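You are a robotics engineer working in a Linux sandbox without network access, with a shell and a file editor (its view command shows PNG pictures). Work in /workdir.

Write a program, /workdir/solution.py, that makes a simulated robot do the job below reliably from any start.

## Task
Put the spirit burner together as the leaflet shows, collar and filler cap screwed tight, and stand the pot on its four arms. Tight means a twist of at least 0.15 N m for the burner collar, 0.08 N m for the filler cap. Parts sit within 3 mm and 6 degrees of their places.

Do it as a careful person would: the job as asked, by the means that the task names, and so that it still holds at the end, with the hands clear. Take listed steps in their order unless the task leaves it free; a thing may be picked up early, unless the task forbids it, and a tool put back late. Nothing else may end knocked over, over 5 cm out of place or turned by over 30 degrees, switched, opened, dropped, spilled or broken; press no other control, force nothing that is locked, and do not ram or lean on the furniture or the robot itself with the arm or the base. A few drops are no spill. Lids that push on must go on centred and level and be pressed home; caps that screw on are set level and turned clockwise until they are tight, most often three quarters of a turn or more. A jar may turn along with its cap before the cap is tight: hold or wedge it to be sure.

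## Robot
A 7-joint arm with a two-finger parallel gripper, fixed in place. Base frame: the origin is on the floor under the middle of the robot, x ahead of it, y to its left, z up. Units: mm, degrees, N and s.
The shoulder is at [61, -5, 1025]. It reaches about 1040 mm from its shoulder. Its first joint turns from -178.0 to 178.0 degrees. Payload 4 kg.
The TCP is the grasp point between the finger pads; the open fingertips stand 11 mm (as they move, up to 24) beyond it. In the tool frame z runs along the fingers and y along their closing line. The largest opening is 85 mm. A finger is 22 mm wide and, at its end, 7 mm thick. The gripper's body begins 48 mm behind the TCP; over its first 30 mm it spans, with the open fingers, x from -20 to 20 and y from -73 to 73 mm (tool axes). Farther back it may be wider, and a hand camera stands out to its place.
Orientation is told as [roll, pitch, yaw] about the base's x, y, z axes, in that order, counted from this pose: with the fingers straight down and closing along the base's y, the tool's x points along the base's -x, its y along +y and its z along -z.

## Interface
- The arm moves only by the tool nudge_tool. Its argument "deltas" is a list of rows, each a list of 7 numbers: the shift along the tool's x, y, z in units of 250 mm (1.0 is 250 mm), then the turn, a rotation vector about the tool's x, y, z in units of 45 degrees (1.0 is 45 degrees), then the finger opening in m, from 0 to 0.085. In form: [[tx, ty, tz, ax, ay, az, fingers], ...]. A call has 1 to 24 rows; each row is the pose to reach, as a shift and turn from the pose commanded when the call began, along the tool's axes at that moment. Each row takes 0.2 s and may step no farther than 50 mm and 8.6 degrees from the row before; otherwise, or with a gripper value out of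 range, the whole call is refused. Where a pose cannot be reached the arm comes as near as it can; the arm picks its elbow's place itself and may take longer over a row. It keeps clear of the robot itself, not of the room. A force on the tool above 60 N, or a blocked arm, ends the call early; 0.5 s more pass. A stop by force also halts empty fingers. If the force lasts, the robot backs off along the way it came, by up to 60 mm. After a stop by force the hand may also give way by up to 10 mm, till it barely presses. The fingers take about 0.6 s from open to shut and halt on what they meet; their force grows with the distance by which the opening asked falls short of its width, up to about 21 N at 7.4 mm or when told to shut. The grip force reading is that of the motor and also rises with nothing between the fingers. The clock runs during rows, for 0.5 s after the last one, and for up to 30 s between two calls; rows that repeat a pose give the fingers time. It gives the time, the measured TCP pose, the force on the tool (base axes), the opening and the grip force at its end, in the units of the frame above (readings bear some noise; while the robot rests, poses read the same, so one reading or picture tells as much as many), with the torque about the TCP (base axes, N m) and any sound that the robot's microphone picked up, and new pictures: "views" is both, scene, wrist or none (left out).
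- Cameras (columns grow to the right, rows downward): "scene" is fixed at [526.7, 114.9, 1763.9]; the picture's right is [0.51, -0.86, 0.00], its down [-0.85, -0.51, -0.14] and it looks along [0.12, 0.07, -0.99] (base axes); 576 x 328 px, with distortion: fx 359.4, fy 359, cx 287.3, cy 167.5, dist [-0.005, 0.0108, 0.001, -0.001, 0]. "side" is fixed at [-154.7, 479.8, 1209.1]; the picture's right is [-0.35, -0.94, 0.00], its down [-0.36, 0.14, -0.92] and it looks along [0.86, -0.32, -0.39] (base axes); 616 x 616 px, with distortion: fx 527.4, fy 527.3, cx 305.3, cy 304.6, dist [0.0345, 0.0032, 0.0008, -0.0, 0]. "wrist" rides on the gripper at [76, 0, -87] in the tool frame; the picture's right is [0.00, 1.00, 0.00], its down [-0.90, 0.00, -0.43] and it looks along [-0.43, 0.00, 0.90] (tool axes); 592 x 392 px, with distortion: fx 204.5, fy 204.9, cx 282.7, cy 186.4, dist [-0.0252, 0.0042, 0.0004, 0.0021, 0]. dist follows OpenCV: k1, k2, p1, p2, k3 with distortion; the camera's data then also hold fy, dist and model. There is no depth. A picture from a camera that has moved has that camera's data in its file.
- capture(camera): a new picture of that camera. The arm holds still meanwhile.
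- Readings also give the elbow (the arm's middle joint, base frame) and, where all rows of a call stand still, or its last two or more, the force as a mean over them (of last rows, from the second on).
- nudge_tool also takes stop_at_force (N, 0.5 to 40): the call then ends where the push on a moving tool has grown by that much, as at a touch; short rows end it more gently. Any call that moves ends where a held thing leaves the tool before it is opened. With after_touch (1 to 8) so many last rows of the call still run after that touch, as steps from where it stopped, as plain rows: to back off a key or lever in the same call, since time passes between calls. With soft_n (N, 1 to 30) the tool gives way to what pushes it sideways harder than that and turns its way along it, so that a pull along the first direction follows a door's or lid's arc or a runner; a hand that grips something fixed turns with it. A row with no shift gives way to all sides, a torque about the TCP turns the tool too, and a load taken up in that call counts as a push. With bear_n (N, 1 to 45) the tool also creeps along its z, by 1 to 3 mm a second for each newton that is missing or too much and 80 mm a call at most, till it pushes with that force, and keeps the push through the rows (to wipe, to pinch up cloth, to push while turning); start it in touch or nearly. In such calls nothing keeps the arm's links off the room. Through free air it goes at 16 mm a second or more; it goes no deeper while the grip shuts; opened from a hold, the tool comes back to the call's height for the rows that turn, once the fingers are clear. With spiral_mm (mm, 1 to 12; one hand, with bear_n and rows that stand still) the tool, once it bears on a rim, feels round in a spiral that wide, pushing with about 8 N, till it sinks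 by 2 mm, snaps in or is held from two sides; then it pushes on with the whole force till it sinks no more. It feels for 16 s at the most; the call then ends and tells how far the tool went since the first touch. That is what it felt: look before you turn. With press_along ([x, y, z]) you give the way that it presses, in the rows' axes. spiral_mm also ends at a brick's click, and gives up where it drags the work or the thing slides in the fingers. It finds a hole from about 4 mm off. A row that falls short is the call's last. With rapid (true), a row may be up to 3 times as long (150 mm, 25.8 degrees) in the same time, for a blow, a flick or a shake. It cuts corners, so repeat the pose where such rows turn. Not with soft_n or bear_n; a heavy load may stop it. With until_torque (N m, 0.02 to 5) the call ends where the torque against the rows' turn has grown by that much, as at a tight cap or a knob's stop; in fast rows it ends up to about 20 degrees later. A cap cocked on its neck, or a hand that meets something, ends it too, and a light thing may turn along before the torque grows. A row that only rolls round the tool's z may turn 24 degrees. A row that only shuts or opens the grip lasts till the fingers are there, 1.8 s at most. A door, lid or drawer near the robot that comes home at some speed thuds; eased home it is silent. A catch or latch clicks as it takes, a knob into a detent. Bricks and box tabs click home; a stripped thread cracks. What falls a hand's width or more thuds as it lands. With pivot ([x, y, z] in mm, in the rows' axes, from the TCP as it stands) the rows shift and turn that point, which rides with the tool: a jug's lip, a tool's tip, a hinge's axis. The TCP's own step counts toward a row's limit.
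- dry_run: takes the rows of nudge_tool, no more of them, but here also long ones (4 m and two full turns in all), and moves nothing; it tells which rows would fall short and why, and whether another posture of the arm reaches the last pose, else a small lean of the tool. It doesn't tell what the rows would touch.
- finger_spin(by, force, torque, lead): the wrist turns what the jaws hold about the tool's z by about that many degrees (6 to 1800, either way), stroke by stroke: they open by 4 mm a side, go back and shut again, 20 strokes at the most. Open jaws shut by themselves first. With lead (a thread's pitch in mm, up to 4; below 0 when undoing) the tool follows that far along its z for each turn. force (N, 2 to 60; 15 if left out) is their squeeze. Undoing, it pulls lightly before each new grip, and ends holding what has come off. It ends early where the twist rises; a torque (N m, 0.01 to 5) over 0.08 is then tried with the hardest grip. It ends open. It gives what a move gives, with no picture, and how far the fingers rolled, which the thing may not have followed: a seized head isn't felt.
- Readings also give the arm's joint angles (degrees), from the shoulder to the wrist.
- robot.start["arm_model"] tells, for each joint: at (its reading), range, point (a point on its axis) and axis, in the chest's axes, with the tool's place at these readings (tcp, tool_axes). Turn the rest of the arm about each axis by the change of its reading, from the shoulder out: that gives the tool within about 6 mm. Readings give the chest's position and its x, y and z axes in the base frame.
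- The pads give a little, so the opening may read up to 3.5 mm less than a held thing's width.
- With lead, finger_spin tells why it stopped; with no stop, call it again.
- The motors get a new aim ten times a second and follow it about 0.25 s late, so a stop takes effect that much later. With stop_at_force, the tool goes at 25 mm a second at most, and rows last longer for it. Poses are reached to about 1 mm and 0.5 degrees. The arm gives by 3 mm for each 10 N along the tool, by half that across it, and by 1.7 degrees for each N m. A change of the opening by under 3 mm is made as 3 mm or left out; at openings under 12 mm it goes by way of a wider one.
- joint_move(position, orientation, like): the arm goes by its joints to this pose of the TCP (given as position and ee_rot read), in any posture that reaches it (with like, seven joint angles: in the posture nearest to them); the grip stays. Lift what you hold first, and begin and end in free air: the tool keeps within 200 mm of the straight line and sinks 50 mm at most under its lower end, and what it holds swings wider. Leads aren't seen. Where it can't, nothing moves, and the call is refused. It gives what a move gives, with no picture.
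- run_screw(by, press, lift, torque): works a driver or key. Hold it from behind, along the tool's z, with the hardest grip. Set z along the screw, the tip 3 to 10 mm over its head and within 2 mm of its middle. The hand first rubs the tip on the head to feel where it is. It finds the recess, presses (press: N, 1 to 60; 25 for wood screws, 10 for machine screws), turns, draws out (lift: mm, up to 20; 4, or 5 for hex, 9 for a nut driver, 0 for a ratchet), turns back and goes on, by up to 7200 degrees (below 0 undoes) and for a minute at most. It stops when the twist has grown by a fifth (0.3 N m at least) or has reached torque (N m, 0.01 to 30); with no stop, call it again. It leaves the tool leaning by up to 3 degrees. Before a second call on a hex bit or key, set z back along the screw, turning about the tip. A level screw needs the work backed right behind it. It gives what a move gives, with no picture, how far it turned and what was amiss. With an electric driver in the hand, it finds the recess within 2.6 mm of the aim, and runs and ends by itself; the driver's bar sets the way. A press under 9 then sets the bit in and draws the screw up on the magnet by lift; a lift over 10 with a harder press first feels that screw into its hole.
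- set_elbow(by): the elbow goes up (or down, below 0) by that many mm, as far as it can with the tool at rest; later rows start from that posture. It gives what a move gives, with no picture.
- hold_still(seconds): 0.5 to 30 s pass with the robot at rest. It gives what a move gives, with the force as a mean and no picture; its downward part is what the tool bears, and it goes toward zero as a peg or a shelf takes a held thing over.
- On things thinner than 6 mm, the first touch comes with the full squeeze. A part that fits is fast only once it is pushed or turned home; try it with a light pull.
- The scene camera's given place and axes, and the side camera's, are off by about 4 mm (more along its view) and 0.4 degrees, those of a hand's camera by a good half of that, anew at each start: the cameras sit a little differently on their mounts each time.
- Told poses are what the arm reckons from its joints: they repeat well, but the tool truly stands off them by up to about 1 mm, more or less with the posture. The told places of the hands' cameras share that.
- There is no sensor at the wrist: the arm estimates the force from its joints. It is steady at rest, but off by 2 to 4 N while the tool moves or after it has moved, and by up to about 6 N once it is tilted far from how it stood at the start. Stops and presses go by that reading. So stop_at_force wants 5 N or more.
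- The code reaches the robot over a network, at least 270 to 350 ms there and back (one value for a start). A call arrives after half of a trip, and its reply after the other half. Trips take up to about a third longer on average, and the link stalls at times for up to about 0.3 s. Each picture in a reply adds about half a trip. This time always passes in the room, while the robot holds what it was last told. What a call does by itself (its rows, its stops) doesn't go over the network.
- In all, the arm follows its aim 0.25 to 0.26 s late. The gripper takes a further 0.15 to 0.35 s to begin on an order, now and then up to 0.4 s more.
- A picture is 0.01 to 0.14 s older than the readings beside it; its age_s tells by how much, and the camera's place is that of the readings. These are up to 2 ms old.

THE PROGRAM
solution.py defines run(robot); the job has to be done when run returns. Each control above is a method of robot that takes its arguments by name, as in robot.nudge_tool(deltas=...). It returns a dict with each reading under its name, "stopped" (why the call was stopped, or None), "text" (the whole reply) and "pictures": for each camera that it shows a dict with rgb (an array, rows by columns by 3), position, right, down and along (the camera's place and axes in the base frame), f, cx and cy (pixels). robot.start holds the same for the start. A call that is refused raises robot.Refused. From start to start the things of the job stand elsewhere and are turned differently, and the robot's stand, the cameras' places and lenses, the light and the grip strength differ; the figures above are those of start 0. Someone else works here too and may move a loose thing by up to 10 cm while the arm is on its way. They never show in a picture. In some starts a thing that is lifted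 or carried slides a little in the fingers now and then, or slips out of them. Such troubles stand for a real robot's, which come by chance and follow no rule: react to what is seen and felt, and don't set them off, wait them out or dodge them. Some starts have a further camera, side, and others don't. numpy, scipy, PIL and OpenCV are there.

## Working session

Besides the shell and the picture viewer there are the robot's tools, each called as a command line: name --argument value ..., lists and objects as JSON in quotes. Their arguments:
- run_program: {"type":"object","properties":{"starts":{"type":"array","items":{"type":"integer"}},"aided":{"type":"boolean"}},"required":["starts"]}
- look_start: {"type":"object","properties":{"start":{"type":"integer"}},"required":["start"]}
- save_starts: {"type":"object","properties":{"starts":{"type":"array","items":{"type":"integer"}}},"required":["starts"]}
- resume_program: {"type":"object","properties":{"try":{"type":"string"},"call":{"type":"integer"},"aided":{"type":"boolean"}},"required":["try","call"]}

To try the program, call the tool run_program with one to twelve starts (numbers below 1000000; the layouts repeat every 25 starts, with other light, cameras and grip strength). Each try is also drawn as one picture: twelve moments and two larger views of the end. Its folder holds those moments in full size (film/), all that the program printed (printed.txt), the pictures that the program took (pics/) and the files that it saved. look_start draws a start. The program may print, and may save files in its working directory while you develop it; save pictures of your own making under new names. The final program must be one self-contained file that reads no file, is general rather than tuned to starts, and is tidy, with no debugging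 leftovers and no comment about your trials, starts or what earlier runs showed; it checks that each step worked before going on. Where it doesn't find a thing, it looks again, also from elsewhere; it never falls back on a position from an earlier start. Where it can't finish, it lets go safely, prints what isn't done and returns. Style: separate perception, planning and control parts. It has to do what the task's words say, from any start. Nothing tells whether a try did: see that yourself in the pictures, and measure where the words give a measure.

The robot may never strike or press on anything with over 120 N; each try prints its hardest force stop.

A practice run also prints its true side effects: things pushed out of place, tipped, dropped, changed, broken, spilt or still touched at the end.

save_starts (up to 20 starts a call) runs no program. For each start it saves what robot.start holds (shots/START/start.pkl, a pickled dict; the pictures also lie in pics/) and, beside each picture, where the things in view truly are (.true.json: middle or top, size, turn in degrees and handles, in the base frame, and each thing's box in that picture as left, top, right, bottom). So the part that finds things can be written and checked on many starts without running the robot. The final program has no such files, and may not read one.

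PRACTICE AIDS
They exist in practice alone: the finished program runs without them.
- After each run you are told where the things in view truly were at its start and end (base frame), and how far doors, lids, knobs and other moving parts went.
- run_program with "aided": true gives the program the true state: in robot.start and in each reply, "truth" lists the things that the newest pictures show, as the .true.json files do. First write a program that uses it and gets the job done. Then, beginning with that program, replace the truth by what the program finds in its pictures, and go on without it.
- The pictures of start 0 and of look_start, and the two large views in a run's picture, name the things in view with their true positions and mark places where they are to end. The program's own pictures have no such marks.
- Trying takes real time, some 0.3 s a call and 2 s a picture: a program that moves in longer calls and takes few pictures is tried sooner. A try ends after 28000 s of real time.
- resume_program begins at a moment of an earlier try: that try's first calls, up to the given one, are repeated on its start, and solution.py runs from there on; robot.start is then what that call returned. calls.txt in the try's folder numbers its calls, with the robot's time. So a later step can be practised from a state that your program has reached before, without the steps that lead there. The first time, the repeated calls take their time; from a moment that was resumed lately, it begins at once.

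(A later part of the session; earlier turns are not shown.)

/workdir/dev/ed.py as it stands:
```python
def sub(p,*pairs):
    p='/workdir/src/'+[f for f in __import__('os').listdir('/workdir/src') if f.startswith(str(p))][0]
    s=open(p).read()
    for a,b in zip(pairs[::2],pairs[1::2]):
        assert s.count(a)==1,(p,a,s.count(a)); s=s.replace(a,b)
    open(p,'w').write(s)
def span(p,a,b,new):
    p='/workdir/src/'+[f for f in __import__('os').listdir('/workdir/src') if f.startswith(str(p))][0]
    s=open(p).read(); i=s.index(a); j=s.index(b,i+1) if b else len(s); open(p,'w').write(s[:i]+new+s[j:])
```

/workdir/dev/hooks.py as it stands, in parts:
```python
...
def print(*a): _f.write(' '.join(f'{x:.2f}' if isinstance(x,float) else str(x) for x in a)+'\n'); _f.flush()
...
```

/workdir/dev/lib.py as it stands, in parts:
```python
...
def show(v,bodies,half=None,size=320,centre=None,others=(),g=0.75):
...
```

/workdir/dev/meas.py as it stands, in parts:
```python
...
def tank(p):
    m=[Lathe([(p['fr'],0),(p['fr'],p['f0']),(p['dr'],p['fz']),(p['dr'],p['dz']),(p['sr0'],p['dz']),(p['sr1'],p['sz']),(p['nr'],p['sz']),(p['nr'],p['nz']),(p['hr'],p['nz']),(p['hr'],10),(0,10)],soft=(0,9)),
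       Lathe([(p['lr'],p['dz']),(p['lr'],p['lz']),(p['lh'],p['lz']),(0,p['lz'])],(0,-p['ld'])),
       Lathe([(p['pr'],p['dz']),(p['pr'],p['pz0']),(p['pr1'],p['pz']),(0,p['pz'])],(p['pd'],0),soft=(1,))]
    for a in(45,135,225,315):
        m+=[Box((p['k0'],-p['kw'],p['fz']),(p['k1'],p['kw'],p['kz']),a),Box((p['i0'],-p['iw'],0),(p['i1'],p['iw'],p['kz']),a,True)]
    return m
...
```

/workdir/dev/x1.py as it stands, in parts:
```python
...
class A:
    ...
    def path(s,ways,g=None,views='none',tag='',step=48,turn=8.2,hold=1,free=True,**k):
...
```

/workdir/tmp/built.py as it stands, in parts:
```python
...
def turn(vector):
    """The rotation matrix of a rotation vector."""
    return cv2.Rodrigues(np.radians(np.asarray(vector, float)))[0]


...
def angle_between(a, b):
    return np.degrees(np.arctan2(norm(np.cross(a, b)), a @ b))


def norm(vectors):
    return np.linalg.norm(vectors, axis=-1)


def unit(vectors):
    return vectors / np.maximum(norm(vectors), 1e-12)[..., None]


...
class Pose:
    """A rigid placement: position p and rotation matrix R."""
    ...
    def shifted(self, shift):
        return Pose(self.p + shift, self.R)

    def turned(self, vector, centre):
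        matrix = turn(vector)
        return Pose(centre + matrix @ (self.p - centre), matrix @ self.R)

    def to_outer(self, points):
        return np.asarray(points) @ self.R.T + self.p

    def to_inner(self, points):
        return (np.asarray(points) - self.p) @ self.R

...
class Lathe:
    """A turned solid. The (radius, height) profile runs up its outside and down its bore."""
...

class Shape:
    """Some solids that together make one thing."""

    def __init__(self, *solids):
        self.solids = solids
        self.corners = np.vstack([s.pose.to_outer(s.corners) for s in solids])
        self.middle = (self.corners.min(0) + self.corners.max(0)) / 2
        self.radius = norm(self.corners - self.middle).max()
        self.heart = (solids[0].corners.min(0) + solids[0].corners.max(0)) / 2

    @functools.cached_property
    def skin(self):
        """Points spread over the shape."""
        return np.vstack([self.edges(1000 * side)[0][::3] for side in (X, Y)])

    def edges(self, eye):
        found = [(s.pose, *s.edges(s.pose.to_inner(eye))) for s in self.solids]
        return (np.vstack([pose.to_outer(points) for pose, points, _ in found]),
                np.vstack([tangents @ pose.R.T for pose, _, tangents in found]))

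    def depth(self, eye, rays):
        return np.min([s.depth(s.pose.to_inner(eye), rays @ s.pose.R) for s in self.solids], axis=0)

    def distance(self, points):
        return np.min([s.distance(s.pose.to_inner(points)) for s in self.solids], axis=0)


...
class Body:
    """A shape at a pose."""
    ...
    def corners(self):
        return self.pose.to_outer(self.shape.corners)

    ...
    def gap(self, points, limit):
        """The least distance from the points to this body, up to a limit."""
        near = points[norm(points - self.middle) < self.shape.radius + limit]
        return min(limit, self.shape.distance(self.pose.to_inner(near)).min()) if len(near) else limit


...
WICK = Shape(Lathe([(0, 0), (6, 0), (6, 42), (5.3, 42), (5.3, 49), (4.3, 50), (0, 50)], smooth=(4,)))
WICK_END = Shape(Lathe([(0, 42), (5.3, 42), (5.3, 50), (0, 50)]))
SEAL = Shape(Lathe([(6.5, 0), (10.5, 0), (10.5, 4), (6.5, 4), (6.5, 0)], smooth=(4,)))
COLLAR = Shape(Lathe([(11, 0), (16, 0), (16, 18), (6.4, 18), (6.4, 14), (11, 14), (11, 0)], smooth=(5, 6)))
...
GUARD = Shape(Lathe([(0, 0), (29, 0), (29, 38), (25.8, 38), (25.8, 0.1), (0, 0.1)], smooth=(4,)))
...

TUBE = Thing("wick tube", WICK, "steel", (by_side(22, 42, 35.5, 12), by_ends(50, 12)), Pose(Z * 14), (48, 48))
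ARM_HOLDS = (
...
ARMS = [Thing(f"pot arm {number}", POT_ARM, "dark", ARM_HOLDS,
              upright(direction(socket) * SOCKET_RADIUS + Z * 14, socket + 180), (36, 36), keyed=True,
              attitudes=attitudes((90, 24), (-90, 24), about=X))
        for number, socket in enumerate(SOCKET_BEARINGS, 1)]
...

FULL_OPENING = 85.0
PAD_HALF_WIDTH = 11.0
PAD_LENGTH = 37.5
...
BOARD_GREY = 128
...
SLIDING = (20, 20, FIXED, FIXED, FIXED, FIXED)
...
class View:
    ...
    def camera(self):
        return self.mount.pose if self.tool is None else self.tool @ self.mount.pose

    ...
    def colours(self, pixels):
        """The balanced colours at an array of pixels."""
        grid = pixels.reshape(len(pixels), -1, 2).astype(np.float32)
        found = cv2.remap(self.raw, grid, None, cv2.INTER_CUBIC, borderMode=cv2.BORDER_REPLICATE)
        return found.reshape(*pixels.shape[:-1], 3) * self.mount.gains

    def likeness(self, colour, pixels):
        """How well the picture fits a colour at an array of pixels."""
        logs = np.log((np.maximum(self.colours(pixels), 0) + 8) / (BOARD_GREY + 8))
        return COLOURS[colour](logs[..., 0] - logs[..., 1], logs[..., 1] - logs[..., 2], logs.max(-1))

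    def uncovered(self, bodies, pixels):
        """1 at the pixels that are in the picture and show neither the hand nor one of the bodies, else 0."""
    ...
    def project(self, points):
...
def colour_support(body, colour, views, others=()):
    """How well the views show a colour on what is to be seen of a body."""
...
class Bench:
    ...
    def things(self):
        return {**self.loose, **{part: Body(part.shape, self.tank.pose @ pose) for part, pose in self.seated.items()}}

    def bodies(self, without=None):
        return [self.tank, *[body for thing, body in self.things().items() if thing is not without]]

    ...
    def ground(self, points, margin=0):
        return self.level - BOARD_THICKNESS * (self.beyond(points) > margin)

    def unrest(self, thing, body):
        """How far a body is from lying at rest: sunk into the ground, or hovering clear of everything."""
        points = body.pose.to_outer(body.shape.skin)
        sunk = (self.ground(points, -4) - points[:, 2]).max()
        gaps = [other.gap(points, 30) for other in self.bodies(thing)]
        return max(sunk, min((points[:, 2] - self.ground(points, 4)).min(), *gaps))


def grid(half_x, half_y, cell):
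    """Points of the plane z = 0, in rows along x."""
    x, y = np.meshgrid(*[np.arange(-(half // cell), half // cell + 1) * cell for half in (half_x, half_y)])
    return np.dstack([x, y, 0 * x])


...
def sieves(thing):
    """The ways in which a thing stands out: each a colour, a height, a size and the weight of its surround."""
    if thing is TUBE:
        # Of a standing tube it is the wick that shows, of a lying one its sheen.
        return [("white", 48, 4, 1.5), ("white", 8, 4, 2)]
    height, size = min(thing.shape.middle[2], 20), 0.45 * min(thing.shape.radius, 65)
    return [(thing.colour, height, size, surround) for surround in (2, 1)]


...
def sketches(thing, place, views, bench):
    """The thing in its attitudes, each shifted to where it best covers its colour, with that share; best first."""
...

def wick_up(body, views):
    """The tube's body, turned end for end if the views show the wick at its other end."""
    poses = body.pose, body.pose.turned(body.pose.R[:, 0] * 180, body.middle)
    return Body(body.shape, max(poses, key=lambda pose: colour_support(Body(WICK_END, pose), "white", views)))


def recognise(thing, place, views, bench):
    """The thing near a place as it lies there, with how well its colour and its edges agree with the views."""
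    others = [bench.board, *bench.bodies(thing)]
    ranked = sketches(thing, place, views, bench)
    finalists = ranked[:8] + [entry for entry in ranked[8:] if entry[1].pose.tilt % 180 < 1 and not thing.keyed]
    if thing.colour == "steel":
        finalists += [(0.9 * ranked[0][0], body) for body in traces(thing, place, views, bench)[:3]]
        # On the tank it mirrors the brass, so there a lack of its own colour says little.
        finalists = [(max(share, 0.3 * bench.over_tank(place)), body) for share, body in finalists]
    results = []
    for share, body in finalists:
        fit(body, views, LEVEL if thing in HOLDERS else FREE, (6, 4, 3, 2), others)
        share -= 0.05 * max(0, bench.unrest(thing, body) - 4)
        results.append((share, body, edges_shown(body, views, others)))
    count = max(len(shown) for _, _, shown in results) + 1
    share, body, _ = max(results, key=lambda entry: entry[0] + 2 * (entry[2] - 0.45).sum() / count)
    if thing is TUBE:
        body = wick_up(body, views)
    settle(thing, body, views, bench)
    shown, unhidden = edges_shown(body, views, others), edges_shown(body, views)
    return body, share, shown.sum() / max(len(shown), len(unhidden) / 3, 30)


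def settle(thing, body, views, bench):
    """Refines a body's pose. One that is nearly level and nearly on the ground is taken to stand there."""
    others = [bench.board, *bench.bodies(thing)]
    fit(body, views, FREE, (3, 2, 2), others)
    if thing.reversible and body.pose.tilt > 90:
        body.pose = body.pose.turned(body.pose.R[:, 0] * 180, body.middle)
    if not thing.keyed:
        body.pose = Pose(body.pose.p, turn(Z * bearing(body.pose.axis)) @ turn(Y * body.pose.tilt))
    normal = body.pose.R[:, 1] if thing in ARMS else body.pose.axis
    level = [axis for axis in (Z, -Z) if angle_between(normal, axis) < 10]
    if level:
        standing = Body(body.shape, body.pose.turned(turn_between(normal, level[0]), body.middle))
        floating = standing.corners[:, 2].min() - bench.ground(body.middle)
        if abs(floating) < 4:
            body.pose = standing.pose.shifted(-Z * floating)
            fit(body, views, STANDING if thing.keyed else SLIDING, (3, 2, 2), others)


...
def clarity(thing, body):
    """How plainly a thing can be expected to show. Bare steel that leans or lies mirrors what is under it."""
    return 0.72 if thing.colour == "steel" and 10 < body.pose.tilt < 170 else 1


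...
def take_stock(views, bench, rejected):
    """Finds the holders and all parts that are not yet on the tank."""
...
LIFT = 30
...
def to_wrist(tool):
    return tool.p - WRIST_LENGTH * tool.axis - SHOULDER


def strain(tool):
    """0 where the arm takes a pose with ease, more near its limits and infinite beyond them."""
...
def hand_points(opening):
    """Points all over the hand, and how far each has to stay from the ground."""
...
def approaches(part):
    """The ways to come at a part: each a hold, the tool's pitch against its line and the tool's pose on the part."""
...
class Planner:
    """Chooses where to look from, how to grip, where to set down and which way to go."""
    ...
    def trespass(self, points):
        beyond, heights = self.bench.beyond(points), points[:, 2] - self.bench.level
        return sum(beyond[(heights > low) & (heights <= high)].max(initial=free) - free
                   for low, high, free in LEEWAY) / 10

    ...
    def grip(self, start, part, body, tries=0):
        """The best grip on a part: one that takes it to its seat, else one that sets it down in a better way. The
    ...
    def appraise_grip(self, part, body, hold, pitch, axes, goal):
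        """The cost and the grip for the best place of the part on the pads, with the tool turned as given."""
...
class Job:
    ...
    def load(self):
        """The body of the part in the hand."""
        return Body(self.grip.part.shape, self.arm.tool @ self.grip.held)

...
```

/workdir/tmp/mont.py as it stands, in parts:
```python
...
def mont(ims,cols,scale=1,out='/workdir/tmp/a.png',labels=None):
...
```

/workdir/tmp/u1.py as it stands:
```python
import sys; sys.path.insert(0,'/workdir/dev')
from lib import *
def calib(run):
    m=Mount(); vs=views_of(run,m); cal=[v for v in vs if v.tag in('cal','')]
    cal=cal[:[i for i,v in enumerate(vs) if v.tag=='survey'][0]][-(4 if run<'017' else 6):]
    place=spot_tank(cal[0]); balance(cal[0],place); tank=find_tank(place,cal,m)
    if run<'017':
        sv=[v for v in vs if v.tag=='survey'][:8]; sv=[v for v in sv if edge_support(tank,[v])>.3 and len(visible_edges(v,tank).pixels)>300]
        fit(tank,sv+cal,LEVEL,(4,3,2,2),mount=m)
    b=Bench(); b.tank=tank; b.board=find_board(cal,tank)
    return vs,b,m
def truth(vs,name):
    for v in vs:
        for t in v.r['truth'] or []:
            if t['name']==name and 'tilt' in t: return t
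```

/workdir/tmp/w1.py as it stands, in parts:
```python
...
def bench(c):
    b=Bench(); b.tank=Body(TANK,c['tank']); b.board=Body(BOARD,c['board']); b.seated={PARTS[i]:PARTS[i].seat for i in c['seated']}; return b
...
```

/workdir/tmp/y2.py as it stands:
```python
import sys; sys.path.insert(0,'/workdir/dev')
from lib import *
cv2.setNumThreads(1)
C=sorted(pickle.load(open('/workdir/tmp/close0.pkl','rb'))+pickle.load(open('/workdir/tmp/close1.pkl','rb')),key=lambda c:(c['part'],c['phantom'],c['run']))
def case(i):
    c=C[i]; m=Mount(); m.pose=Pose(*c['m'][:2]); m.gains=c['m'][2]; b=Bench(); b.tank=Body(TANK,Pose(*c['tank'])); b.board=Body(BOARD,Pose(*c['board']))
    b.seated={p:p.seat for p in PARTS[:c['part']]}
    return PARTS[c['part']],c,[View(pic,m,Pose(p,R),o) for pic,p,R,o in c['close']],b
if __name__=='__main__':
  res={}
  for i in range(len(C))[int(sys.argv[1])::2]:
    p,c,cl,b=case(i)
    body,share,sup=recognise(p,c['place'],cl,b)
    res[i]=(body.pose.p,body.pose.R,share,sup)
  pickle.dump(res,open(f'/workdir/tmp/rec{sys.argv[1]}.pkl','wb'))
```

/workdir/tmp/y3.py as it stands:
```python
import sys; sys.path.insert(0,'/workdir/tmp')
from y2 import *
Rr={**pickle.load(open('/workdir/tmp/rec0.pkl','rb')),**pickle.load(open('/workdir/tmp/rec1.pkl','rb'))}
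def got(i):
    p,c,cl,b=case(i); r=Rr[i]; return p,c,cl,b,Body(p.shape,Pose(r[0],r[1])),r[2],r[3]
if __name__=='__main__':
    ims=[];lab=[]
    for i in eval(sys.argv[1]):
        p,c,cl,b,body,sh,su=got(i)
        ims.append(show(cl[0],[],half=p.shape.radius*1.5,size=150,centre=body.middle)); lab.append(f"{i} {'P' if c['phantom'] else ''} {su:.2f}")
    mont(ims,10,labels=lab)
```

View /workdir/tmp/a.png

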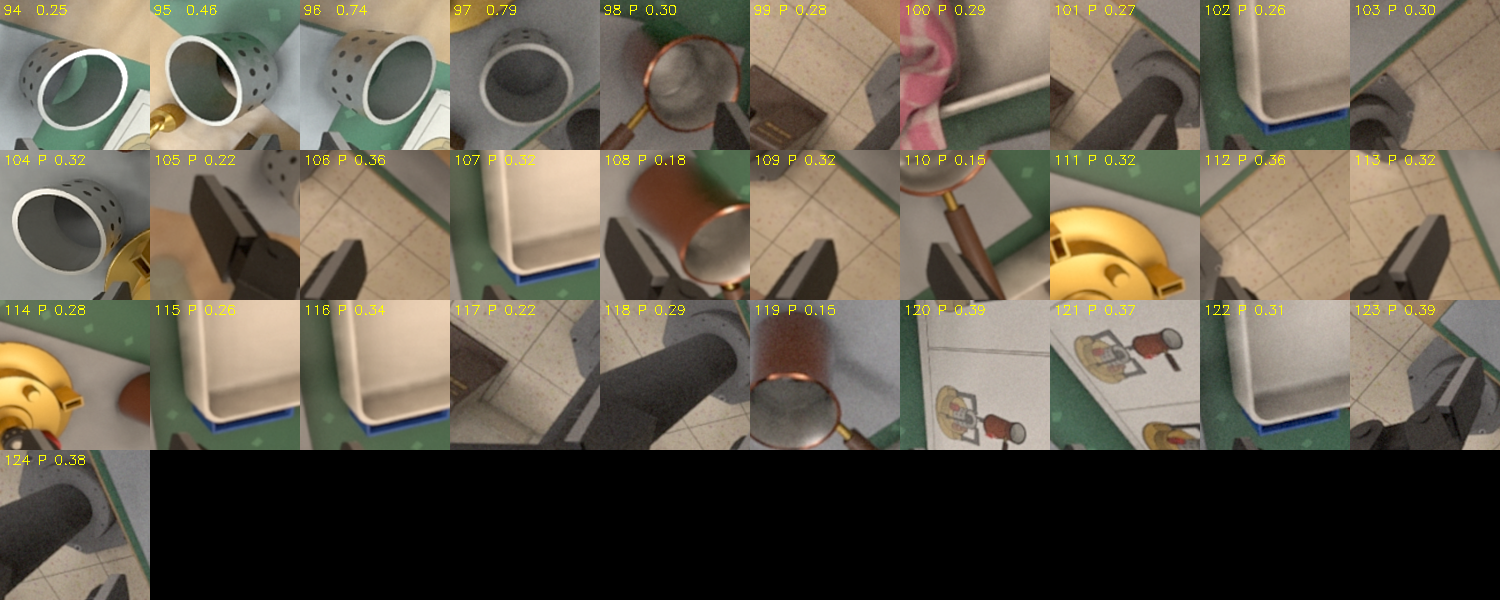

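```bash
cd /workdir && cat > tmp/y5.py <<'P'
import sys; sys.path.insert(0,'/workdir/tmp')
from y3 import *
def ring(r0,r1,z0,z1): return Lathe([(r0,z0),(r1,z0),(r1,z1),(r0,z1),(r0,z0)])
RIM=Shape(ring(25.8,29,37.9,38.1),ring(25.8,29,-.1,.1)); HALO=Shape(ring(33,36,37.9,38.1),ring(33,36,-.1,.1))
TUBEG=Shape(Lathe([(26,.6),(28.8,.6),(28.8,37.4),(26,37.4),(26,.6)]))
def hm(body,cl):
    o=[Body(TUBEG,body.pose)]
    return [colour_support(Body(s,body.pose),'white',cl,o) for s in (RIM,HALO)]
for i in range(94,125):
    p,c,cl,b,body,sh,su=got(i)
    print(i,'P' if c['phantom'] else ' ',f"t{body.pose.tilt:.0f}/{c['t']['tilt']} sh {sh:.2f} su {su:.2f}",'rim %.2f halo %.2f'%tuple(hm(body,cl)))
P
python3 tmp/y5.py | sed 's/0\././g' | paste - -
cat > tmp/y6.py <<'P'
import sys; sys.path.insert(0,'/workdir/tmp')
from u1 import *
import collections
vs,b,m=calib('029_start259')
ks=[k for k in range(len(vs)) if vs[k].tag=='survey' and vs[k-1].tag!='survey']
k=ks[2]; sv=vs[k:k+8]; take_stock(sv,b,collections.defaultdict(list))
cl=vs[k+8:k+11]; body=recognise(TUBE,b.loose[TUBE].pose.to_outer(WICK.heart),cl,b)[0]; b.loose[TUBE]=body
print(body.middle,body.pose.axis,b.board.pose.to_inner(body.middle),b.board.pose.p,b.board.pose.yaw)
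print({t.name:round(float(o.gap(body.pose.to_outer(WICK.skin),60)),1) for t,o in b.things().items() if t is not TUBE})
P=Planner(b); cnt=collections.Counter()
for hold,pitch,on in approaches(TUBE):
    tool=body.pose@on
    if 180-tool.tilt>60 or abs(tool.R[2,1])>.15: continue
    s=max(strain(tool),strain(tool.shifted(Z*LIFT)))
    pts=tool.shifted(Z*3).to_outer(hand_points(int(hold.width+8))[0])
    g={t.name:round(float(o.gap(pts,3)),1) for t,o in b.things().items() if t is not TUBE and o.gap(pts,3)<3}
    if hold.width==12 and pitch%7.5==0: print(hold.width,pitch,round(180-tool.tilt),round(s,1),g)
print(P.grip(cl[-1].tool,TUBE,body,3))
mont([show(v,[body],half=110,size=330) for v in cl],3)
P
python3 tmp/y6.py | cut -c1-150
```

```text
94   t89/0 sh .50 su .25 rim .04 halo .04	95   t18/15 sh .47 su .46 rim .16 halo .01
96   t19/18 sh .55 su .74 rim .21 halo .00	97   t0/0 sh .65 su .79 rim .44 halo .00
98 P t5/16 sh .10 su .30 rim .01 halo .00	99 P t88/16 sh .35 su .28 rim .44 halo .36
100 P t86/16 sh .31 su .29 rim .26 halo .29	101 P t86/16 sh .46 su .27 rim .22 halo .25
102 P t86/16 sh .43 su .26 rim .39 halo .47	103 P t87/180 sh .39 su .30 rim .16 halo .21
104 P t0/0 sh .30 su .32 rim .15 halo .00	105 P t90/0 sh .07 su .22 rim .04 halo .04
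106 P t85/90 sh .33 su .36 rim .18 halo .22	107 P t88/90 sh .51 su .32 rim .43 halo .52
108 P t88/90 sh .39 su .18 rim .05 halo .04	109 P t90/90 sh .37 su .32 rim .22 halo .17
110 P t86/90 sh .19 su .15 rim .01 halo .01	111 P t88/90 sh .30 su .32 rim .04 halo .01
112 P t88/90 sh .33 su .36 rim .26 halo .25	113 P t89/90 sh .41 su .32 rim .13 halo .20
114 P t89/90 sh -.02 su .28 rim .06 halo .10	115 P t88/90 sh .49 su .26 rim .49 halo .54
116 P t88/90 sh .45 su .34 rim .47 halo .49	117 P t32/90 sh .44 su .22 rim .46 halo .42
118 P t90/90 sh .45 su .29 rim .56 halo .61	119 P t0/90 sh .30 su .15 rim .05 halo .03
120 P t90/90 sh .51 su .39 rim .57 halo .65	121 P t85/90 sh .51 su .37 rim .67 halo .63
122 P t86/90 sh .43 su .31 rim .50 halo .48	123 P t86/90 sh .43 su .39 rim .07 halo .16
124 P t90/90 sh .47 su .38 rim .33 halo .38	
[616.32 167.64 741.05] [ 1.   -0.06  0.04] [-177.92   46.19    5.53] [522.91 325.95 735.52] 135.09698364650325
{'arm rack': 0.1, 'pot arm 1': 41.2, 'pot arm 2': 23.1, 'pot arm 3': 16.5, 'pot arm 4': 35.1, 'wick block': 60.0, 'pot': 60.0, 'wind guard': 60.0, 'co
12 -142.5 55 inf {'arm rack': -9.2, 'pot arm 3': 0.0, 'pot arm 4': -1.4}
12 -135.0 48 inf {'arm rack': -5.6, 'pot arm 2': 1.8, 'pot arm 3': -1.4, 'pot arm 4': -1.2}
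12 -127.5 40 inf {'arm rack': -4.4, 'pot arm 2': -1.7, 'pot arm 3': -1.7, 'pot arm 4': -1.8}
12 -120.0 33 2.8 {'arm rack': -1.9, 'pot arm 2': -1.7, 'pot arm 3': 0.4, 'pot arm 4': -1.0}
12 -112.5 25 1.9 {'arm rack': -0.8, 'pot arm 2': -0.8, 'pot arm 3': 0.6, 'pot arm 4': -1.5}
12 -105.0 18 1.5 {'arm rack': 0.4, 'pot arm 2': -1.4, 'pot arm 3': -1.4}
12 -97.5 10 1.5 {'arm rack': 1.8, 'pot arm 2': -1.8, 'pot arm 3': 1.2}
12 -90.0 3 1.5 {'pot arm 1': 2.3, 'pot arm 2': 1.1, 'pot arm 3': 1.3}
12 -82.5 5 inf {'pot arm 1': -1.4, 'pot arm 2': -0.6}
12 -75.0 12 inf {'pot arm 2': -1.8}
12 -67.5 20 inf {'pot arm 1': 1.3, 'pot arm 2': 0.3}
12 -60.0 27 inf {'pot arm 1': -1.1, 'pot arm 2': 1.1}
12 -52.5 35 inf {'pot arm 1': 1.3}
12 -45.0 42 inf {}
12 -37.5 50 inf {}
12 -30.0 57 inf {}
12 30.0 57 inf {}
12 37.5 50 inf {}
12 45.0 42 inf {}
12 52.5 35 inf {'pot arm 1': 1.3}
12 60.0 27 inf {'pot arm 1': -1.1, 'pot arm 2': 1.1}
12 67.5 20 0 {'pot arm 1': 1.3, 'pot arm 2': 0.3}
12 75.0 12 0 {'pot arm 2': -1.8}
12 82.5 5 0 {'pot arm 1': -1.4, 'pot arm 2': -0.6}
12 90.0 3 0 {'pot arm 1': 2.3, 'pot arm 2': 1.1, 'pot arm 3': 1.3}
12 97.5 10 0 {'arm rack': 1.8, 'pot arm 2': -1.8, 'pot arm 3': 1.2}
12 105.0 18 0 {'arm rack': 0.4, 'pot arm 2': -1.4, 'pot arm 3': -1.4}
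12 112.5 25 0.4 {'arm rack': -0.8, 'pot arm 2': -0.8, 'pot arm 3': 0.6, 'pot arm 4': 1.1}
12 120.0 33 1.3 {'arm rack': -1.9, 'pot arm 2': -1.7, 'pot arm 3': 0.4, 'pot arm 4': -0.5}
12 127.5 40 0.8 {'arm rack': -4.4, 'pot arm 2': -1.7, 'pot arm 3': -1.7, 'pot arm 4': -1.8}
12 135.0 48 1.3 {'arm rack': -5.6, 'pot arm 2': 1.8, 'pot arm 3': -1.4, 'pot arm 4': -1.2}
12 142.5 55 1.9 {'arm rack': -9.2, 'pot arm 3': 0.0, 'pot arm 4': -1.4}
None
```

View /workdir/tmp/a.png

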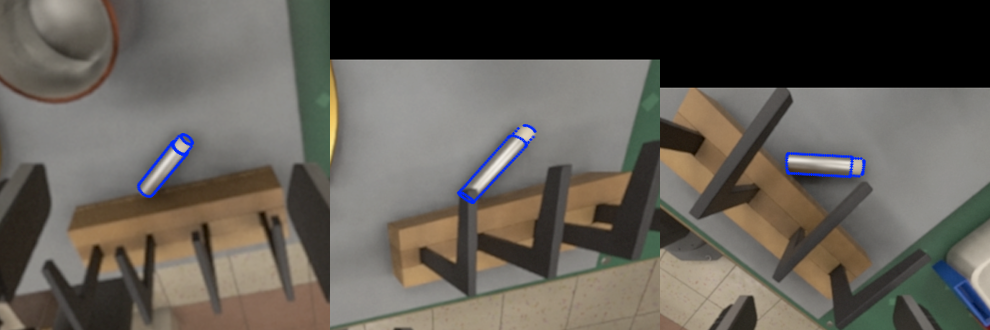

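```bash
cd /workdir && cp -r src tmp/src_029 && cat dev/ed.py && cat > tmp/ed40.py <<'P'
import sys; sys.path.insert(0,'/workdir/dev')
from ed import *
sub(1,'''class Shape:
    """Some solids''','''def washer(inner, outer, z):
    return Lathe([(inner, z - 0.1), (outer, z - 0.1), (outer, z + 0.1), (inner, z + 0.1), (inner, z - 0.1)])


class Shape:
    """Some solids''')
sub(2,'''WICK_END = Shape(Lathe([(0, 42), (5.3, 42), (5.3, 50), (0, 50)]))
''','',
'''FULL_OPENING = 85.0
''','''# What is white on the steel things, the wick and the guard's rims; each with a zone beside it and their contrast.
MARKS = {
    WICK: (*[Shape(Lathe([(0, z), (5.3, z), (5.3, z + 8), (0, z + 8)])) for z in (42, 58)], 0.3),
    GUARD: (*[Shape(washer(r, r + 3.2, 0), washer(r, r + 3.2, 38)) for r in (25.8, 33)], 0.15),
}

FULL_OPENING = 85.0
''')
sub(4,'''def wick_up(body, views):
    """The tube's body, turned end for end if the views show the wick at its other end."""
    poses = body.pose, body.pose.turned(body.pose.R[:, 0] * 180, body.middle)
    return Body(body.shape, max(poses, key=lambda pose: colour_support(Body(WICK_END, pose), "white", views)))
''','''def marking(body, views):
    """How plainly the white mark of a steel body stands out in the views: 1 is as much as can be expected."""
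    *zones, contrast = MARKS[body.shape]
    mark, beside = (colour_support(Body(zone, body.pose), "white", views, [body]) for zone in zones)
    return (mark - beside) / contrast


def end_for_end(body):
    return Body(body.shape, body.pose.turned(body.pose.R[:, 0] * 180, body.middle))
''','''        body = wick_up(body, views)
    settle(thing, body, views, bench)
''','''        body = max(body, end_for_end(body), key=lambda tube: marking(tube, views))
    settle(thing, body, views, bench)
    if clarity(thing, body) < 1:
        share = min(share, share * max(0.2, marking(body, views)))
''','''        body.pose = body.pose.turned(body.pose.R[:, 0] * 180, body.middle)
    if not thing.keyed''','''        body.pose = end_for_end(body).pose
    if not thing.keyed''')
P
python3 tmp/ed40.py; cp tmp/rec0.pkl tmp/rec0_old.pkl; cp tmp/rec1.pkl tmp/rec1_old.pkl
(python3 tmp/y2.py 0 > tmp/o0.txt 2>&1 &  python3 tmp/y2.py 1 > tmp/o1.txt 2>&1; wait); cat tmp/o0.txt tmp/o1.txt
cat > tmp/y7.py <<'P'
import sys; sys.path.insert(0,'/workdir/tmp')
from y3 import *
O={**pickle.load(open('/workdir/tmp/rec0_old.pkl','rb')),**pickle.load(open('/workdir/tmp/rec1_old.pkl','rb'))}
o={True:[],False:[]}
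for i in range(len(C)):
    p,c,cl,b,body,sh,su=got(i)
    acc=next((a for a in range(5) if sh>0.1 and min(su/.42,(sh+su)/.95)>clarity(p,body)-.04*a),'-')
    flip=angle_between(body.pose.axis,O[i][1][:,2])>90
    o[bool(c['phantom'])].append(f"{i}:{acc}"+('F' if flip else '')+(f'({sh:.2f})' if (acc!=0)!=c['phantom'] else ''))
for k in o: print('phantom' if k else 'real',' '.join(o[k]))
P
python3 tmp/y7.py
```

```text
def sub(p,*pairs):
    p='/workdir/src/'+[f for f in __import__('os').listdir('/workdir/src') if f.startswith(str(p))][0]
    s=open(p).read()
    for a,b in zip(pairs[::2],pairs[1::2]):
        assert s.count(a)==1,(p,a,s.count(a)); s=s.replace(a,b)
    open(p,'w').write(s)
def span(p,a,b,new):
    p='/workdir/src/'+[f for f in __import__('os').listdir('/workdir/src') if f.startswith(str(p))][0]
    s=open(p).read(); i=s.index(a); j=s.index(b,i+1) if b else len(s); open(p,'w').write(s[:i]+new+s[j:])
phantom 67:- 68:- 69:-F 70:-F 71:3F 72:-F 73:-F 74:- 75:- 76:- 77:-F 78:-F 79:-F 80:2 81:- 82:4F 83:- 84:-F 85:- 86:-F 87:- 88:-F 89:-F 90:0(0.38) 91:0(0.36) 92:- 93:4 98:- 99:4 100:- 101:- 102:- 103:- 104:- 105:- 106:- 107:- 108:- 109:- 110:- 111:- 112:- 113:- 114:- 115:- 116:- 117:- 118:- 119:- 120:- 121:3 122:- 123:- 124:-
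real 0:0 1:0 2:0 3:0 4:0 5:0 6:0 7:0 8:0 9:0 10:0 11:0 12:0 13:0 14:0 15:0 16:0 17:0 18:0 19:0 20:0 21:0 22:-(0.17) 23:-(0.21) 24:0 25:0 26:0 27:0 28:0 29:0 30:0 31:0 32:0 33:0 34:0 35:1(0.29) 36:0 37:0 38:0 39:0 40:0 41:0 42:0 43:0 44:0 45:0 46:2(0.29) 47:3(0.31) 48:0 49:0 50:0 51:0 52:0 53:0 54:0 55:0 56:0 57:0 58:0 59:0 60:0 61:0 62:0 63:0 64:0 65:0 66:0 94:-(0.10) 95:0 96:0 97:0
```

```bash
cd /workdir && cat > tmp/y8.py <<'P'
import sys; sys.path.insert(0,'/workdir/tmp')
from u1 import *
import collections
vs,b,m=calib('029_start250')
ks=[k for k in range(len(vs)) if vs[k].tag=='survey' and vs[k-1].tag!='survey']
take_stock(vs[ks[1]:ks[1]+8],b,collections.defaultdict(list))
ls=[k for k in range(len(vs)) if vs[k].tag=='locate wick tube' and vs[k-1].tag!='locate wick tube']
print('tank',b.tank.pose.p,'board',b.board.pose.p,b.board.pose.yaw)
for k in ls[1:8]:
    cl=vs[k:k+3]; t=truth(cl,'wick tube')
    if not t or norm(cl[0].camera.p-t['centre'])>250: continue
    body,sh,su=recognise(TUBE,np.array(t['centre'],float),cl,b); b.loose[TUBE]=body
    print(k,body.middle,body.pose.axis,round(sh,2),round(su,2),{t.name:round(float(o.gap(body.pose.to_outer(WICK.skin),60)),1) for t,o in [(ARMS[0],b.tank),*b.things().items()] if t is not TUBE and o.gap(body.pose.to_outer(WICK.skin),60)<60})
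    P=Planner(b)
    for hold,pitch,on in approaches(TUBE):
        tool=body.pose@on
        if 180-tool.tilt>60 or abs(tool.R[2,1])>.15 or abs(pitch)>50 or hold.width!=12: continue
        s=max(strain(tool),strain(tool.shifted(Z*LIFT)))
        print('   ',pitch,round(180-tool.tilt),round(s,1),round(norm(to_wrist(tool))),round(P.trespass(tool.to_outer(hand_points(26)[0])),1),np.round(P.appraise_grip(TUBE,body,hold,pitch,on.R.T,'seat')[0],1),end=';')
    print()
P
python3 tmp/y8.py | cut -c1-260
```

```text
tank [682.18 272.4  736.71] board [664.1  254.66 736.71] 134.99738753751708
53 [553.58 291.8  742.91] [-0.96  0.29  0.02] 0.33 0.45 {'pot arm 1': 23.0, 'wick block': 9.3, 'copper snuffer': 19.5, 'flame crown': 45.9}
    -45.0 44 2.6 448 2.1 inf;    -37.5 52 3.0 443 7.0 inf;    -30.0 59 3.3 444 13.3 inf;    30.0 59 inf 444 15.3 inf;    37.5 52 4.5 443 8.8 inf;    45.0 44 2.2 448 2.1 inf;
58 [628.64 393.07 741.07] [-0.9  -0.43  0.11] 0.39 0.48 {'pot arm 1': 42.9, 'burner collar': 31.5, 'filler cap': 35.5}
    -45.0 39 0.2 478 0.0 1.4;    -37.5 46 0.7 448 0.0 1.4;    -30.0 54 1.3 427 6.3 4.0;    30.0 54 inf 427 6.2 inf;    37.5 46 inf 448 0.0 1.4;    45.0 39 inf 478 0.0 1.4;
63 [464.49 371.43 741.22] [ 0.92 -0.4  -0.06] 0.18 0.37 {'wick block': 46.5, 'burner collar': 57.1}
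    -45.0 48 1.4 698 0.0 inf;    -37.5 56 inf 721 0.0 2.9;    37.5 56 inf 721 0.0 inf;    45.0 48 0.4 698 0.0 inf;
68 [468.98 387.19 743.45] [ 0.47 -0.88 -0.07] 0.21 0.32 {'wick block': 54.2, 'fibre seal': 43.5}
    -45.0 49 1.4 557 0.0 inf;    -37.5 56 1.6 568 0.0 inf;    37.5 56 0.5 568 0.0 inf;    45.0 49 0.4 557 0.0 inf;
```

```bash
cd /workdir && cat >> tmp/y7.py <<'P'
E=[]
for i in list(range(67))+[90,91][:0]:
    p,c,cl,b,body,sh,su=got(i); e=body.middle-c['t']['centre']
    E.append((norm(e[:2]),e[2],abs(body.pose.tilt-c['t']['tilt']),su,i))
E=np.array(E); print('xy',np.percentile(E[:,0],[50,75,90,100]),'|z|',np.percentile(abs(E[:,1]),[50,75,90,100]),'tilt',np.percentile(E[:,2],[50,75,90,100]),'support',np.percentile(E[:,3],[0,10,50]))
print('bad',[(int(e[4]),round(e[0],1),round(e[1],1),round(e[2])) for e in E.tolist() if e[0]>3.5 or abs(e[1])>3.5 or e[2]>12])
P
python3 tmp/y7.py | tail -n2
cat > tmp/ed41.py <<'P'
import sys; sys.path.insert(0,'/workdir/dev')
from ed import *
sub(4,'''        body = max(body, end_for_end(body), key=lambda tube: marking(tube, views))
''','''        body = by_its_wick(body, views)
''','''def recognise(''','''def by_its_wick(body, views):
    """The tube's body, turned end for end and slid along itself till its wick lies on the one in the views."""
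    tubes = [Body(WICK, end.pose @ Pose(Z * shift)) for end in (body, end_for_end(body)) for shift in range(-12, 13, 2)]
    return max(tubes, key=lambda tube: marking(tube, views) - norm(tube.middle - body.middle) / 40)


def recognise(''',
'''    normal = body.pose.R[:, 1] if thing in ARMS else body.pose.axis
''','''    normal = body.pose.R[:, 1 if thing in ARMS else 0 if thing is TUBE else 2]
''','STANDING if thing.keyed else SLIDING, (3, 2, 2)','STANDING if thing.keyed or thing is TUBE else SLIDING, (3, 2, 2)',
'''is taken to stand there."""''','''is taken to rest there."""''')
P
python3 tmp/ed41.py; (python3 tmp/y2.py 0 > tmp/o0.txt 2>&1 &  python3 tmp/y2.py 1 > tmp/o1.txt 2>&1; wait); cat tmp/o0.txt tmp/o1.txt; python3 tmp/y7.py
```

```text
xy [1.41 2.96 4.74 8.23] |z| [ 1.15  1.89  2.93 12.01] tilt [  1.92   3.42   5.98 109.63] support [0.28 0.37 0.5 ]
bad [(0, 4.9, -0.7, 3), (5, 2.4, -3.1, 12), (6, 7.0, -1.2, 2), (22, 5.7, -2.0, 5), (23, 8.2, 0.4, 4), (31, 3.9, -3.8, 4), (32, 3.7, -3.0, 0), (40, 6.0, -12.0, 49), (42, 4.6, 0.5, 3), (45, 4.0, 0.8, 5), (46, 7.7, -1.8, 6), (47, 8.0, -2.3, 0), (58, 2.8, -8.7, 5), (59, 4.5, -5.5, 110)]
phantom 67:-F 68:- 69:-F 70:-F 71:4F 72:-F 73:-F 74:- 75:- 76:- 77:-F 78:-F 79:-F 80:2 81:- 82:-F 83:- 84:-F 85:2F 86:-F 87:- 88:-F 89:-F 90:0(0.38) 91:0(0.36) 92:- 93:4 98:- 99:4 100:- 101:- 102:- 103:- 104:- 105:- 106:- 107:- 108:- 109:- 110:- 111:- 112:- 113:- 114:- 115:- 116:- 117:- 118:- 119:- 120:- 121:3 122:- 123:- 124:-
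real 0:0 1:0 2:0 3:0 4:0 5:0 6:0 7:0 8:0 9:0 10:0 11:0 12:0 13:0 14:0 15:0 16:0 17:0 18:0 19:0 20:0 21:-(0.39) 22:-F(0.15) 23:1F(0.31) 24:0 25:0 26:0 27:0 28:0 29:1(0.44) 30:0 31:0 32:0 33:0 34:3(0.47) 35:3(0.32) 36:0 37:0 38:0 39:0 40:1(0.30) 41:0 42:0 43:0 44:0 45:0 46:2(0.29) 47:1(0.31) 48:0 49:0 50:0 51:0 52:0 53:0 54:0 55:0 56:0 57:1(0.33) 58:0 59:0 60:0 61:0 62:0 63:0 64:2(0.38) 65:0 66:2(0.36) 94:-(0.10) 95:0 96:0 97:0
xy [1.77 3.58 4.72 7.94] |z| [0.32 0.79 1.48 9.07] tilt [  0.     0.     0.08 108.56] support [0.21 0.34 0.46]
bad [(0, 5.7, -0.3, 0), (5, 1.6, -4.1, 12), (6, 3.9, -0.1, 0), (13, 3.6, 0.3, 0), (18, 3.6, -0.8, 0), (19, 5.1, -0.8, 0), (21, 4.7, -0.3, 0), (22, 5.7, -0.3, 0), (30, 3.9, -0.3, 0), (31, 4.6, -0.3, 0), (32, 4.1, -0.3, 0), (35, 3.6, -0.0, 0), (40, 7.6, -8.4, 49), (42, 4.7, -0.7, 0), (45, 3.7, -0.6, 0), (46, 7.9, -0.6, 0), (47, 7.8, -0.6, 0), (58, 3.6, -9.1, 0), (59, 4.2, -7.8, 109), (66, 3.7, -1.5, 0)]
```

```bash
cd /workdir && cat > tmp/y9.py <<'P'
import sys; sys.path.insert(0,'/workdir/tmp')
from y3 import *
ims=[];lab=[]
for i in eval(sys.argv[1]):
    p,c,cl,b,body,sh,su=got(i)
    for v in cl:
        im=show(v,[body],half=40,size=160,centre=np.array(c['t']['centre'],float)); cv2.drawMarker(im,(80,80),(0,0,255),0,8); ims.append(im); lab.append(i)
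mont(ims,9,labels=lab)
P
python3 tmp/y9.py "[0,19,21,22,31,42,46,47,58,40,59,34]"
```

```text
(no output)
```

View /workdir/tmp/a.png

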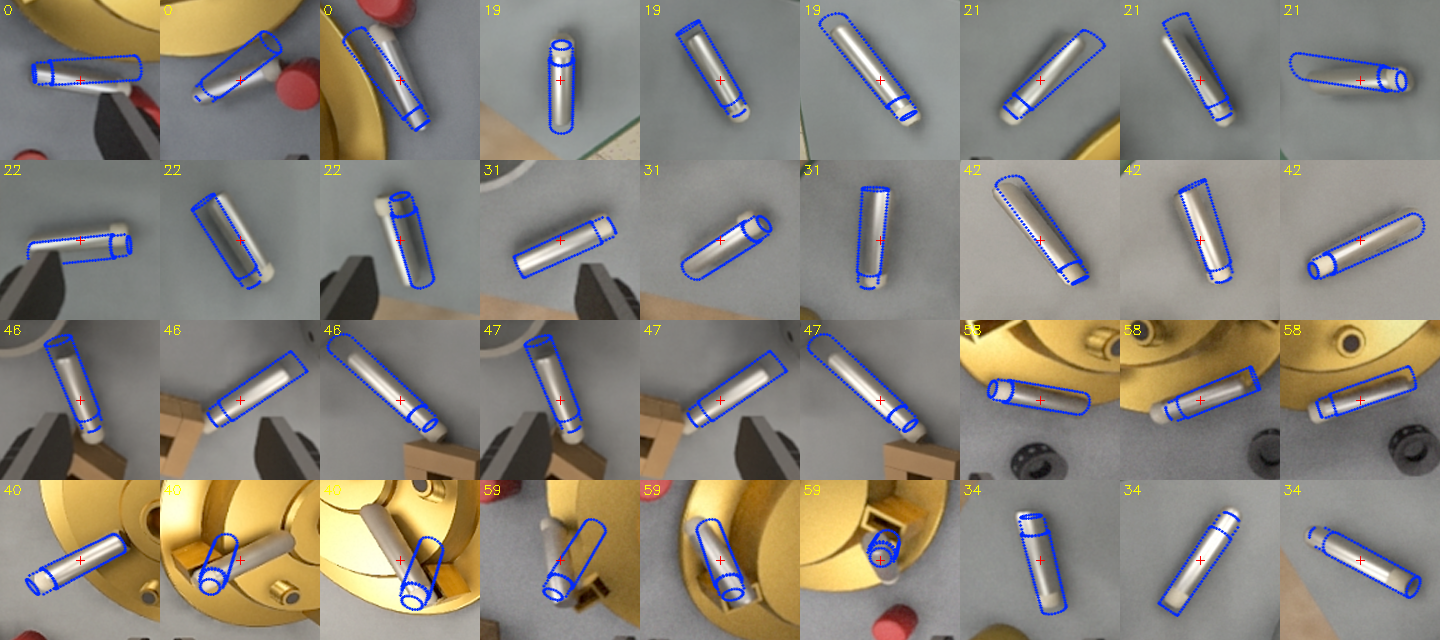

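```bash
cd /workdir && cat > tmp/y10.py <<'P'
import sys; sys.path.insert(0,'/workdir/tmp')
from y3 import *
print(C[0]['t']); print(C[40]['t']); print(C[59]['t'])
A=np.arange(-12,63,1.);B=np.arange(-15,16,1.)
acc=[]
for i in range(67):
    p,c,cl,b,body,sh,su=got(i)
    if norm(body.middle-c['t']['centre'])>2.2 or su<.45: continue
    pose=body.pose
    for v in cl:
        side=unit(np.cross(pose.axis,v.camera.p-pose.p)); pts=pose.p+A[None,:,None]*pose.axis+B[:,None,None]*side
        px=v.project(pts); col=np.log(v.colours(px).clip(0)+8)-np.log(136); col[v.uncovered((),px)==0]=np.nan; acc.append(col)
acc=np.array(acc); M=np.nanmedian(acc,0); print(len(acc))
f=lambda a:(a*100).round().astype(int)
mn=np.nanmedian(acc.min(-1),0)
print('min along ',f(mn[15,::2])); print('min along4',f(mn[[11,19],::2].mean(0)))
print('across mid ',f(mn[:,30])); print('across wick',f(mn[:,58]))
print('yellow along',f(np.nanmedian(acc[...,0]-acc[...,2],0)[13:18,::2].mean(0)))
mont([np.clip(128*np.exp(M[...,::-1]),0,255).astype(np.uint8)],1,scale=6)
P
python3 tmp/y10.py 2>&1 | grep -v Warn
```

```text
{'name': 'wick tube', 'centre': [488.0, 252.0, 743.0], 'size': [12.0, 12.0, 50.0], 'yaw': -131.0, 'tilt': 90, 'foot_top_z': [736.0, 750.0]}
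{'name': 'wick tube', 'centre': [511.0, 355.0, 778.0], 'size': [12.0, 12.0, 50.0], 'yaw': -80.0, 'tilt': 82, 'foot_top_z': [767.0, 790.0]}
{'name': 'wick tube', 'centre': [473.0, 365.0, 765.0], 'size': [12.0, 12.0, 50.0], 'yaw': 87.0, 'tilt': 134, 'foot_top_z': [743.0, 787.0]}
93
min along  [ -6  -8 -12 -18 -23 -27 -24  -4  10  14  16  22  22  23  25  26  26  28  30  34  34  33  33  33  35  34  34  33  29  28  24  14 -25 -22 -15  -8  -6  -6]
min along4 [ -8  -8 -12 -14 -20 -31 -43 -34 -30 -30 -29 -28 -26 -25 -25 -24 -23 -23 -22 -23 -23 -24 -23 -23 -21 -23 -12  -8   5  10   6 -16 -24 -18 -12  -9  -6  -6]
across mid  [-10 -10 -14 -18 -23 -27 -36 -38 -39 -38 -32 -14   3  23  26  26  23  -7 -28 -33 -44 -50 -49 -43 -37 -29 -25 -21 -18 -16 -13]
across wick [ -6  -7 -10 -12 -14 -18 -23 -27 -34 -30   0  16  22  27  28  28  26  20  12   4 -10 -33 -39 -32 -27 -22 -17 -14 -11  -9  -8]
yellow along [ 0  0  0  0  1  4 10 11 10 10 10 10 10  9  9  9  9  9  9  9  9  9  9  9  9  9 10 14 19 19 20 20  9  1  1  0  1  1]
```

```bash
cd /workdir && cat > tmp/ed42.py <<'P'
import sys; sys.path.insert(0,'/workdir/dev')
from ed import *
span(4,'def by_its_wick','def recognise(','''def streak_pattern(cell):
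    """How the tube looks along x, from its middle: a pale sheen and a broader wick, in a darker surround."""
    x, y, _ = np.abs(grid(36, 12, cell) - X * 21.5).T
    wick = (x < 4.5) * (y < 5)
    x, y, _ = np.abs(grid(36, 12, cell)).T
    shade, sheen = (cv2.GaussianBlur(((x < 25) * (y < half)).astype(np.float32), (0, 0), blur / cell)
                    for half, blur in ((7, 4), (2.5, 1)))
    return (np.maximum(sheen, 1.1 * cv2.GaussianBlur(wick.astype(np.float32), (0, 0), 1 / cell)) - 0.6 * shade).T


def streak(place, attitude, shifts, views, bench):
    """The tube in an attitude, shifted from a place to where the views look most like it, with that likeness."""
    cell, margin, axis = 1.5, 45, attitude[:, 2]
    pattern, matches = streak_pattern(cell), []
    for view in views:
        eye = view.camera.p
        side = unit(np.cross(axis, eye - place))
        plane = Pose(place, np.transpose([axis, side, np.cross(axis, side)]))
        pixels = view.project(plane.to_outer(grid(36 + margin, 12 + margin, cell)))
        pale = np.log(view.colours(pixels).min(-1).clip(60) / BOARD_GREY) * view.uncovered((), pixels)
        table = cv2.matchTemplate(pale.astype(np.float32), pattern, cv2.TM_CCOEFF_NORMED)
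        eye, middles = plane.to_inner(eye), shifts @ plane.R
        seen = eye + (middles - eye) * eye[2] / (eye[2] - middles[:, 2:] + 1e-6)
        offsets = ((seen[None, :, :2] + margin) / cell).astype(np.float32)
        matches.append(cv2.remap(table, offsets, None, cv2.INTER_LINEAR)[0])
    body = Body(WICK, Pose(place - attitude @ WICK.middle, attitude))
    sunk = bench.ground(place + shifts, -8) - shifts[:, 2] - body.corners[:, 2].min()
    scores = np.mean(matches, axis=0) - 0.03 * np.maximum(sunk - 1, 0)
    return scores.max(), Body(WICK, body.pose.shifted(shifts[scores.argmax()]))


def find_tube(place, views, bench):
    """The tube near a place, and how much the views look like it."""
    def best(entries, count):
        return sorted(entries, key=lambda entry: 0.03 * max(0, bench.unrest(TUBE, entry[1]) - 2) - entry[0])[:count]

    wide, near = (np.vstack([grid(half, half, cell).reshape(-1, 3) + Z * z for z in np.arange(-4, 5) * rise])
                  for half, cell, rise in ((30, 2, 3), (5, 1, 1)))
    found = best([streak(place, attitude, wide, views, bench) for attitude in TUBE.attitudes], 5)
    for angle in (8, 4, 2):
        turns = [turn(axis * angle) for axis in (X, -X, Y, -Y, 0 * Z)]
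        found = [best([streak(body.middle, body.pose.R @ R, near, views, bench) for R in turns], 1)[0]
                 for _, body in found]
    match, body = best(found, 1)[0]
    return body, match


''')
sub(4,'''    others = [bench.board, *bench.bodies(thing)]
    ranked = sketches(''','''    if thing is TUBE:
        body, match = find_tube(place, views, bench)
        return body, match, marking(body, views)
    others = [bench.board, *bench.bodies(thing)]
    ranked = sketches(''')
sub(2,'''Pose(Z * 14), (48, 48))''','''Pose(Z * 14), (48, 48),
             attitudes=attitudes((12, 4), (30, 10), (50, 16), (70, 20), (90, 30), (110, 20), (130, 16), (155, 8)))''')
P
python3 tmp/ed42.py; time (python3 tmp/y2.py 0 > tmp/o0.txt 2>&1 &  python3 tmp/y2.py 1 > tmp/o1.txt 2>&1; wait); cat tmp/o0.txt tmp/o1.txt | tail -n 5; python3 tmp/y7.py | tail -n2
cat > tmp/y11.py <<'P'
import sys; sys.path.insert(0,'/workdir/tmp')
from y3 import *
for ph in (False,True):
    print(ph,' '.join(f"{i}:{Rr[i][2]:.2f}/{Rr[i][3]:.1f}".replace('0.','.') for i in sorted(range(94),key=lambda i:Rr[i][2]) if C[i]['phantom']==ph))
P
python3 tmp/y11.py
```

```text
xy [ 1.94  2.84  5.71 30.84] |z| [ 2.6   3.1   3.84 16.5 ] tilt [ 4.    5.99  9.97 78.  ] support [0.   1.18 1.88]
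bad [(5, 18.6, 5.8, 10), (7, 1.4, 3.8, 4), (13, 0.6, 4.6, 6), (15, 30.4, -3.7, 78), (24, 3.6, 1.6, 0), (29, 2.9, 3.9, 10), (35, 8.7, 2.7, 4), (43, 0.7, 3.6, 6), (50, 3.5, 4.5, 6), (51, 3.4, 8.4, 22), (55, 26.6, -16.5, 65), (59, 23.6, -3.1, 72), (60, 30.6, -9.2, 32), (62, 3.6, 1.4, 2), (64, 30.8, 1.1, 8), (66, 3.7, 2.0, 8)]
False 59:.39/.7 15:.41/1.3 64:.41/.9 13:.41/1.4 47:.42/1.2 5:.42/.1 46:.44/1.1 55:.44/.2 66:.46/2.2 62:.46/2.3 1:.48/1.9 40:.48/2.1 35:.48/.0 26:.48/1.8 60:.49/1.9 24:.53/2.3 0:.53/1.4 63:.53/2.4 65:.53/2.3 20:.53/1.7 61:.54/2.6 56:.55/1.9 53:.55/1.8 34:.56/1.3 41:.56/1.1 51:.56/1.2 52:.57/2.0 29:.58/1.8 44:.58/1.9 54:.58/1.8 17:.58/2.3 18:.59/2.0 50:.59/1.3 7:.59/1.9 6:.59/1.6 11:.59/1.9 43:.60/1.3 49:.60/1.9 9:.60/1.9 58:.60/1.9 39:.60/1.8 33:.61/2.5 23:.61/1.3 14:.61/1.9 25:.61/2.1 8:.61/1.8 28:.61/2.1 45:.61/1.9 36:.62/2.2 38:.62/1.8 22:.63/1.6 48:.63/1.5 57:.64/2.1 37:.64/1.2 10:.64/2.3 16:.64/2.2 12:.64/1.8 31:.65/2.1 42:.65/1.5 21:.65/2.0 4:.66/2.1 2:.67/2.1 3:.67/2.1 30:.68/2.1 32:.68/2.0 27:.69/2.6 19:.70/2.2
True 76:.30/.3 78:.32/-.2 69:.32/-.0 73:.33/-.0 71:.34/.3 68:.35/.0 74:.35/-.2 79:.35/-.0 81:.35/.6 77:.35/.3 75:.35/.0 87:.36/.6 88:.37/.8 86:.38/.0 67:.38/-1.6 92:.38/-1.0 80:.38/.6 83:.39/-.2 85:.40/-.2 84:.40/.3 89:.40/1.5 82:.40/-.6 72:.41/2.5 70:.43/-.2 93:.45/.0 90:.58/1.9 91:.58/1.4
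real	1m22.122s
user	2m31.838s
sys	0m1.568s
```

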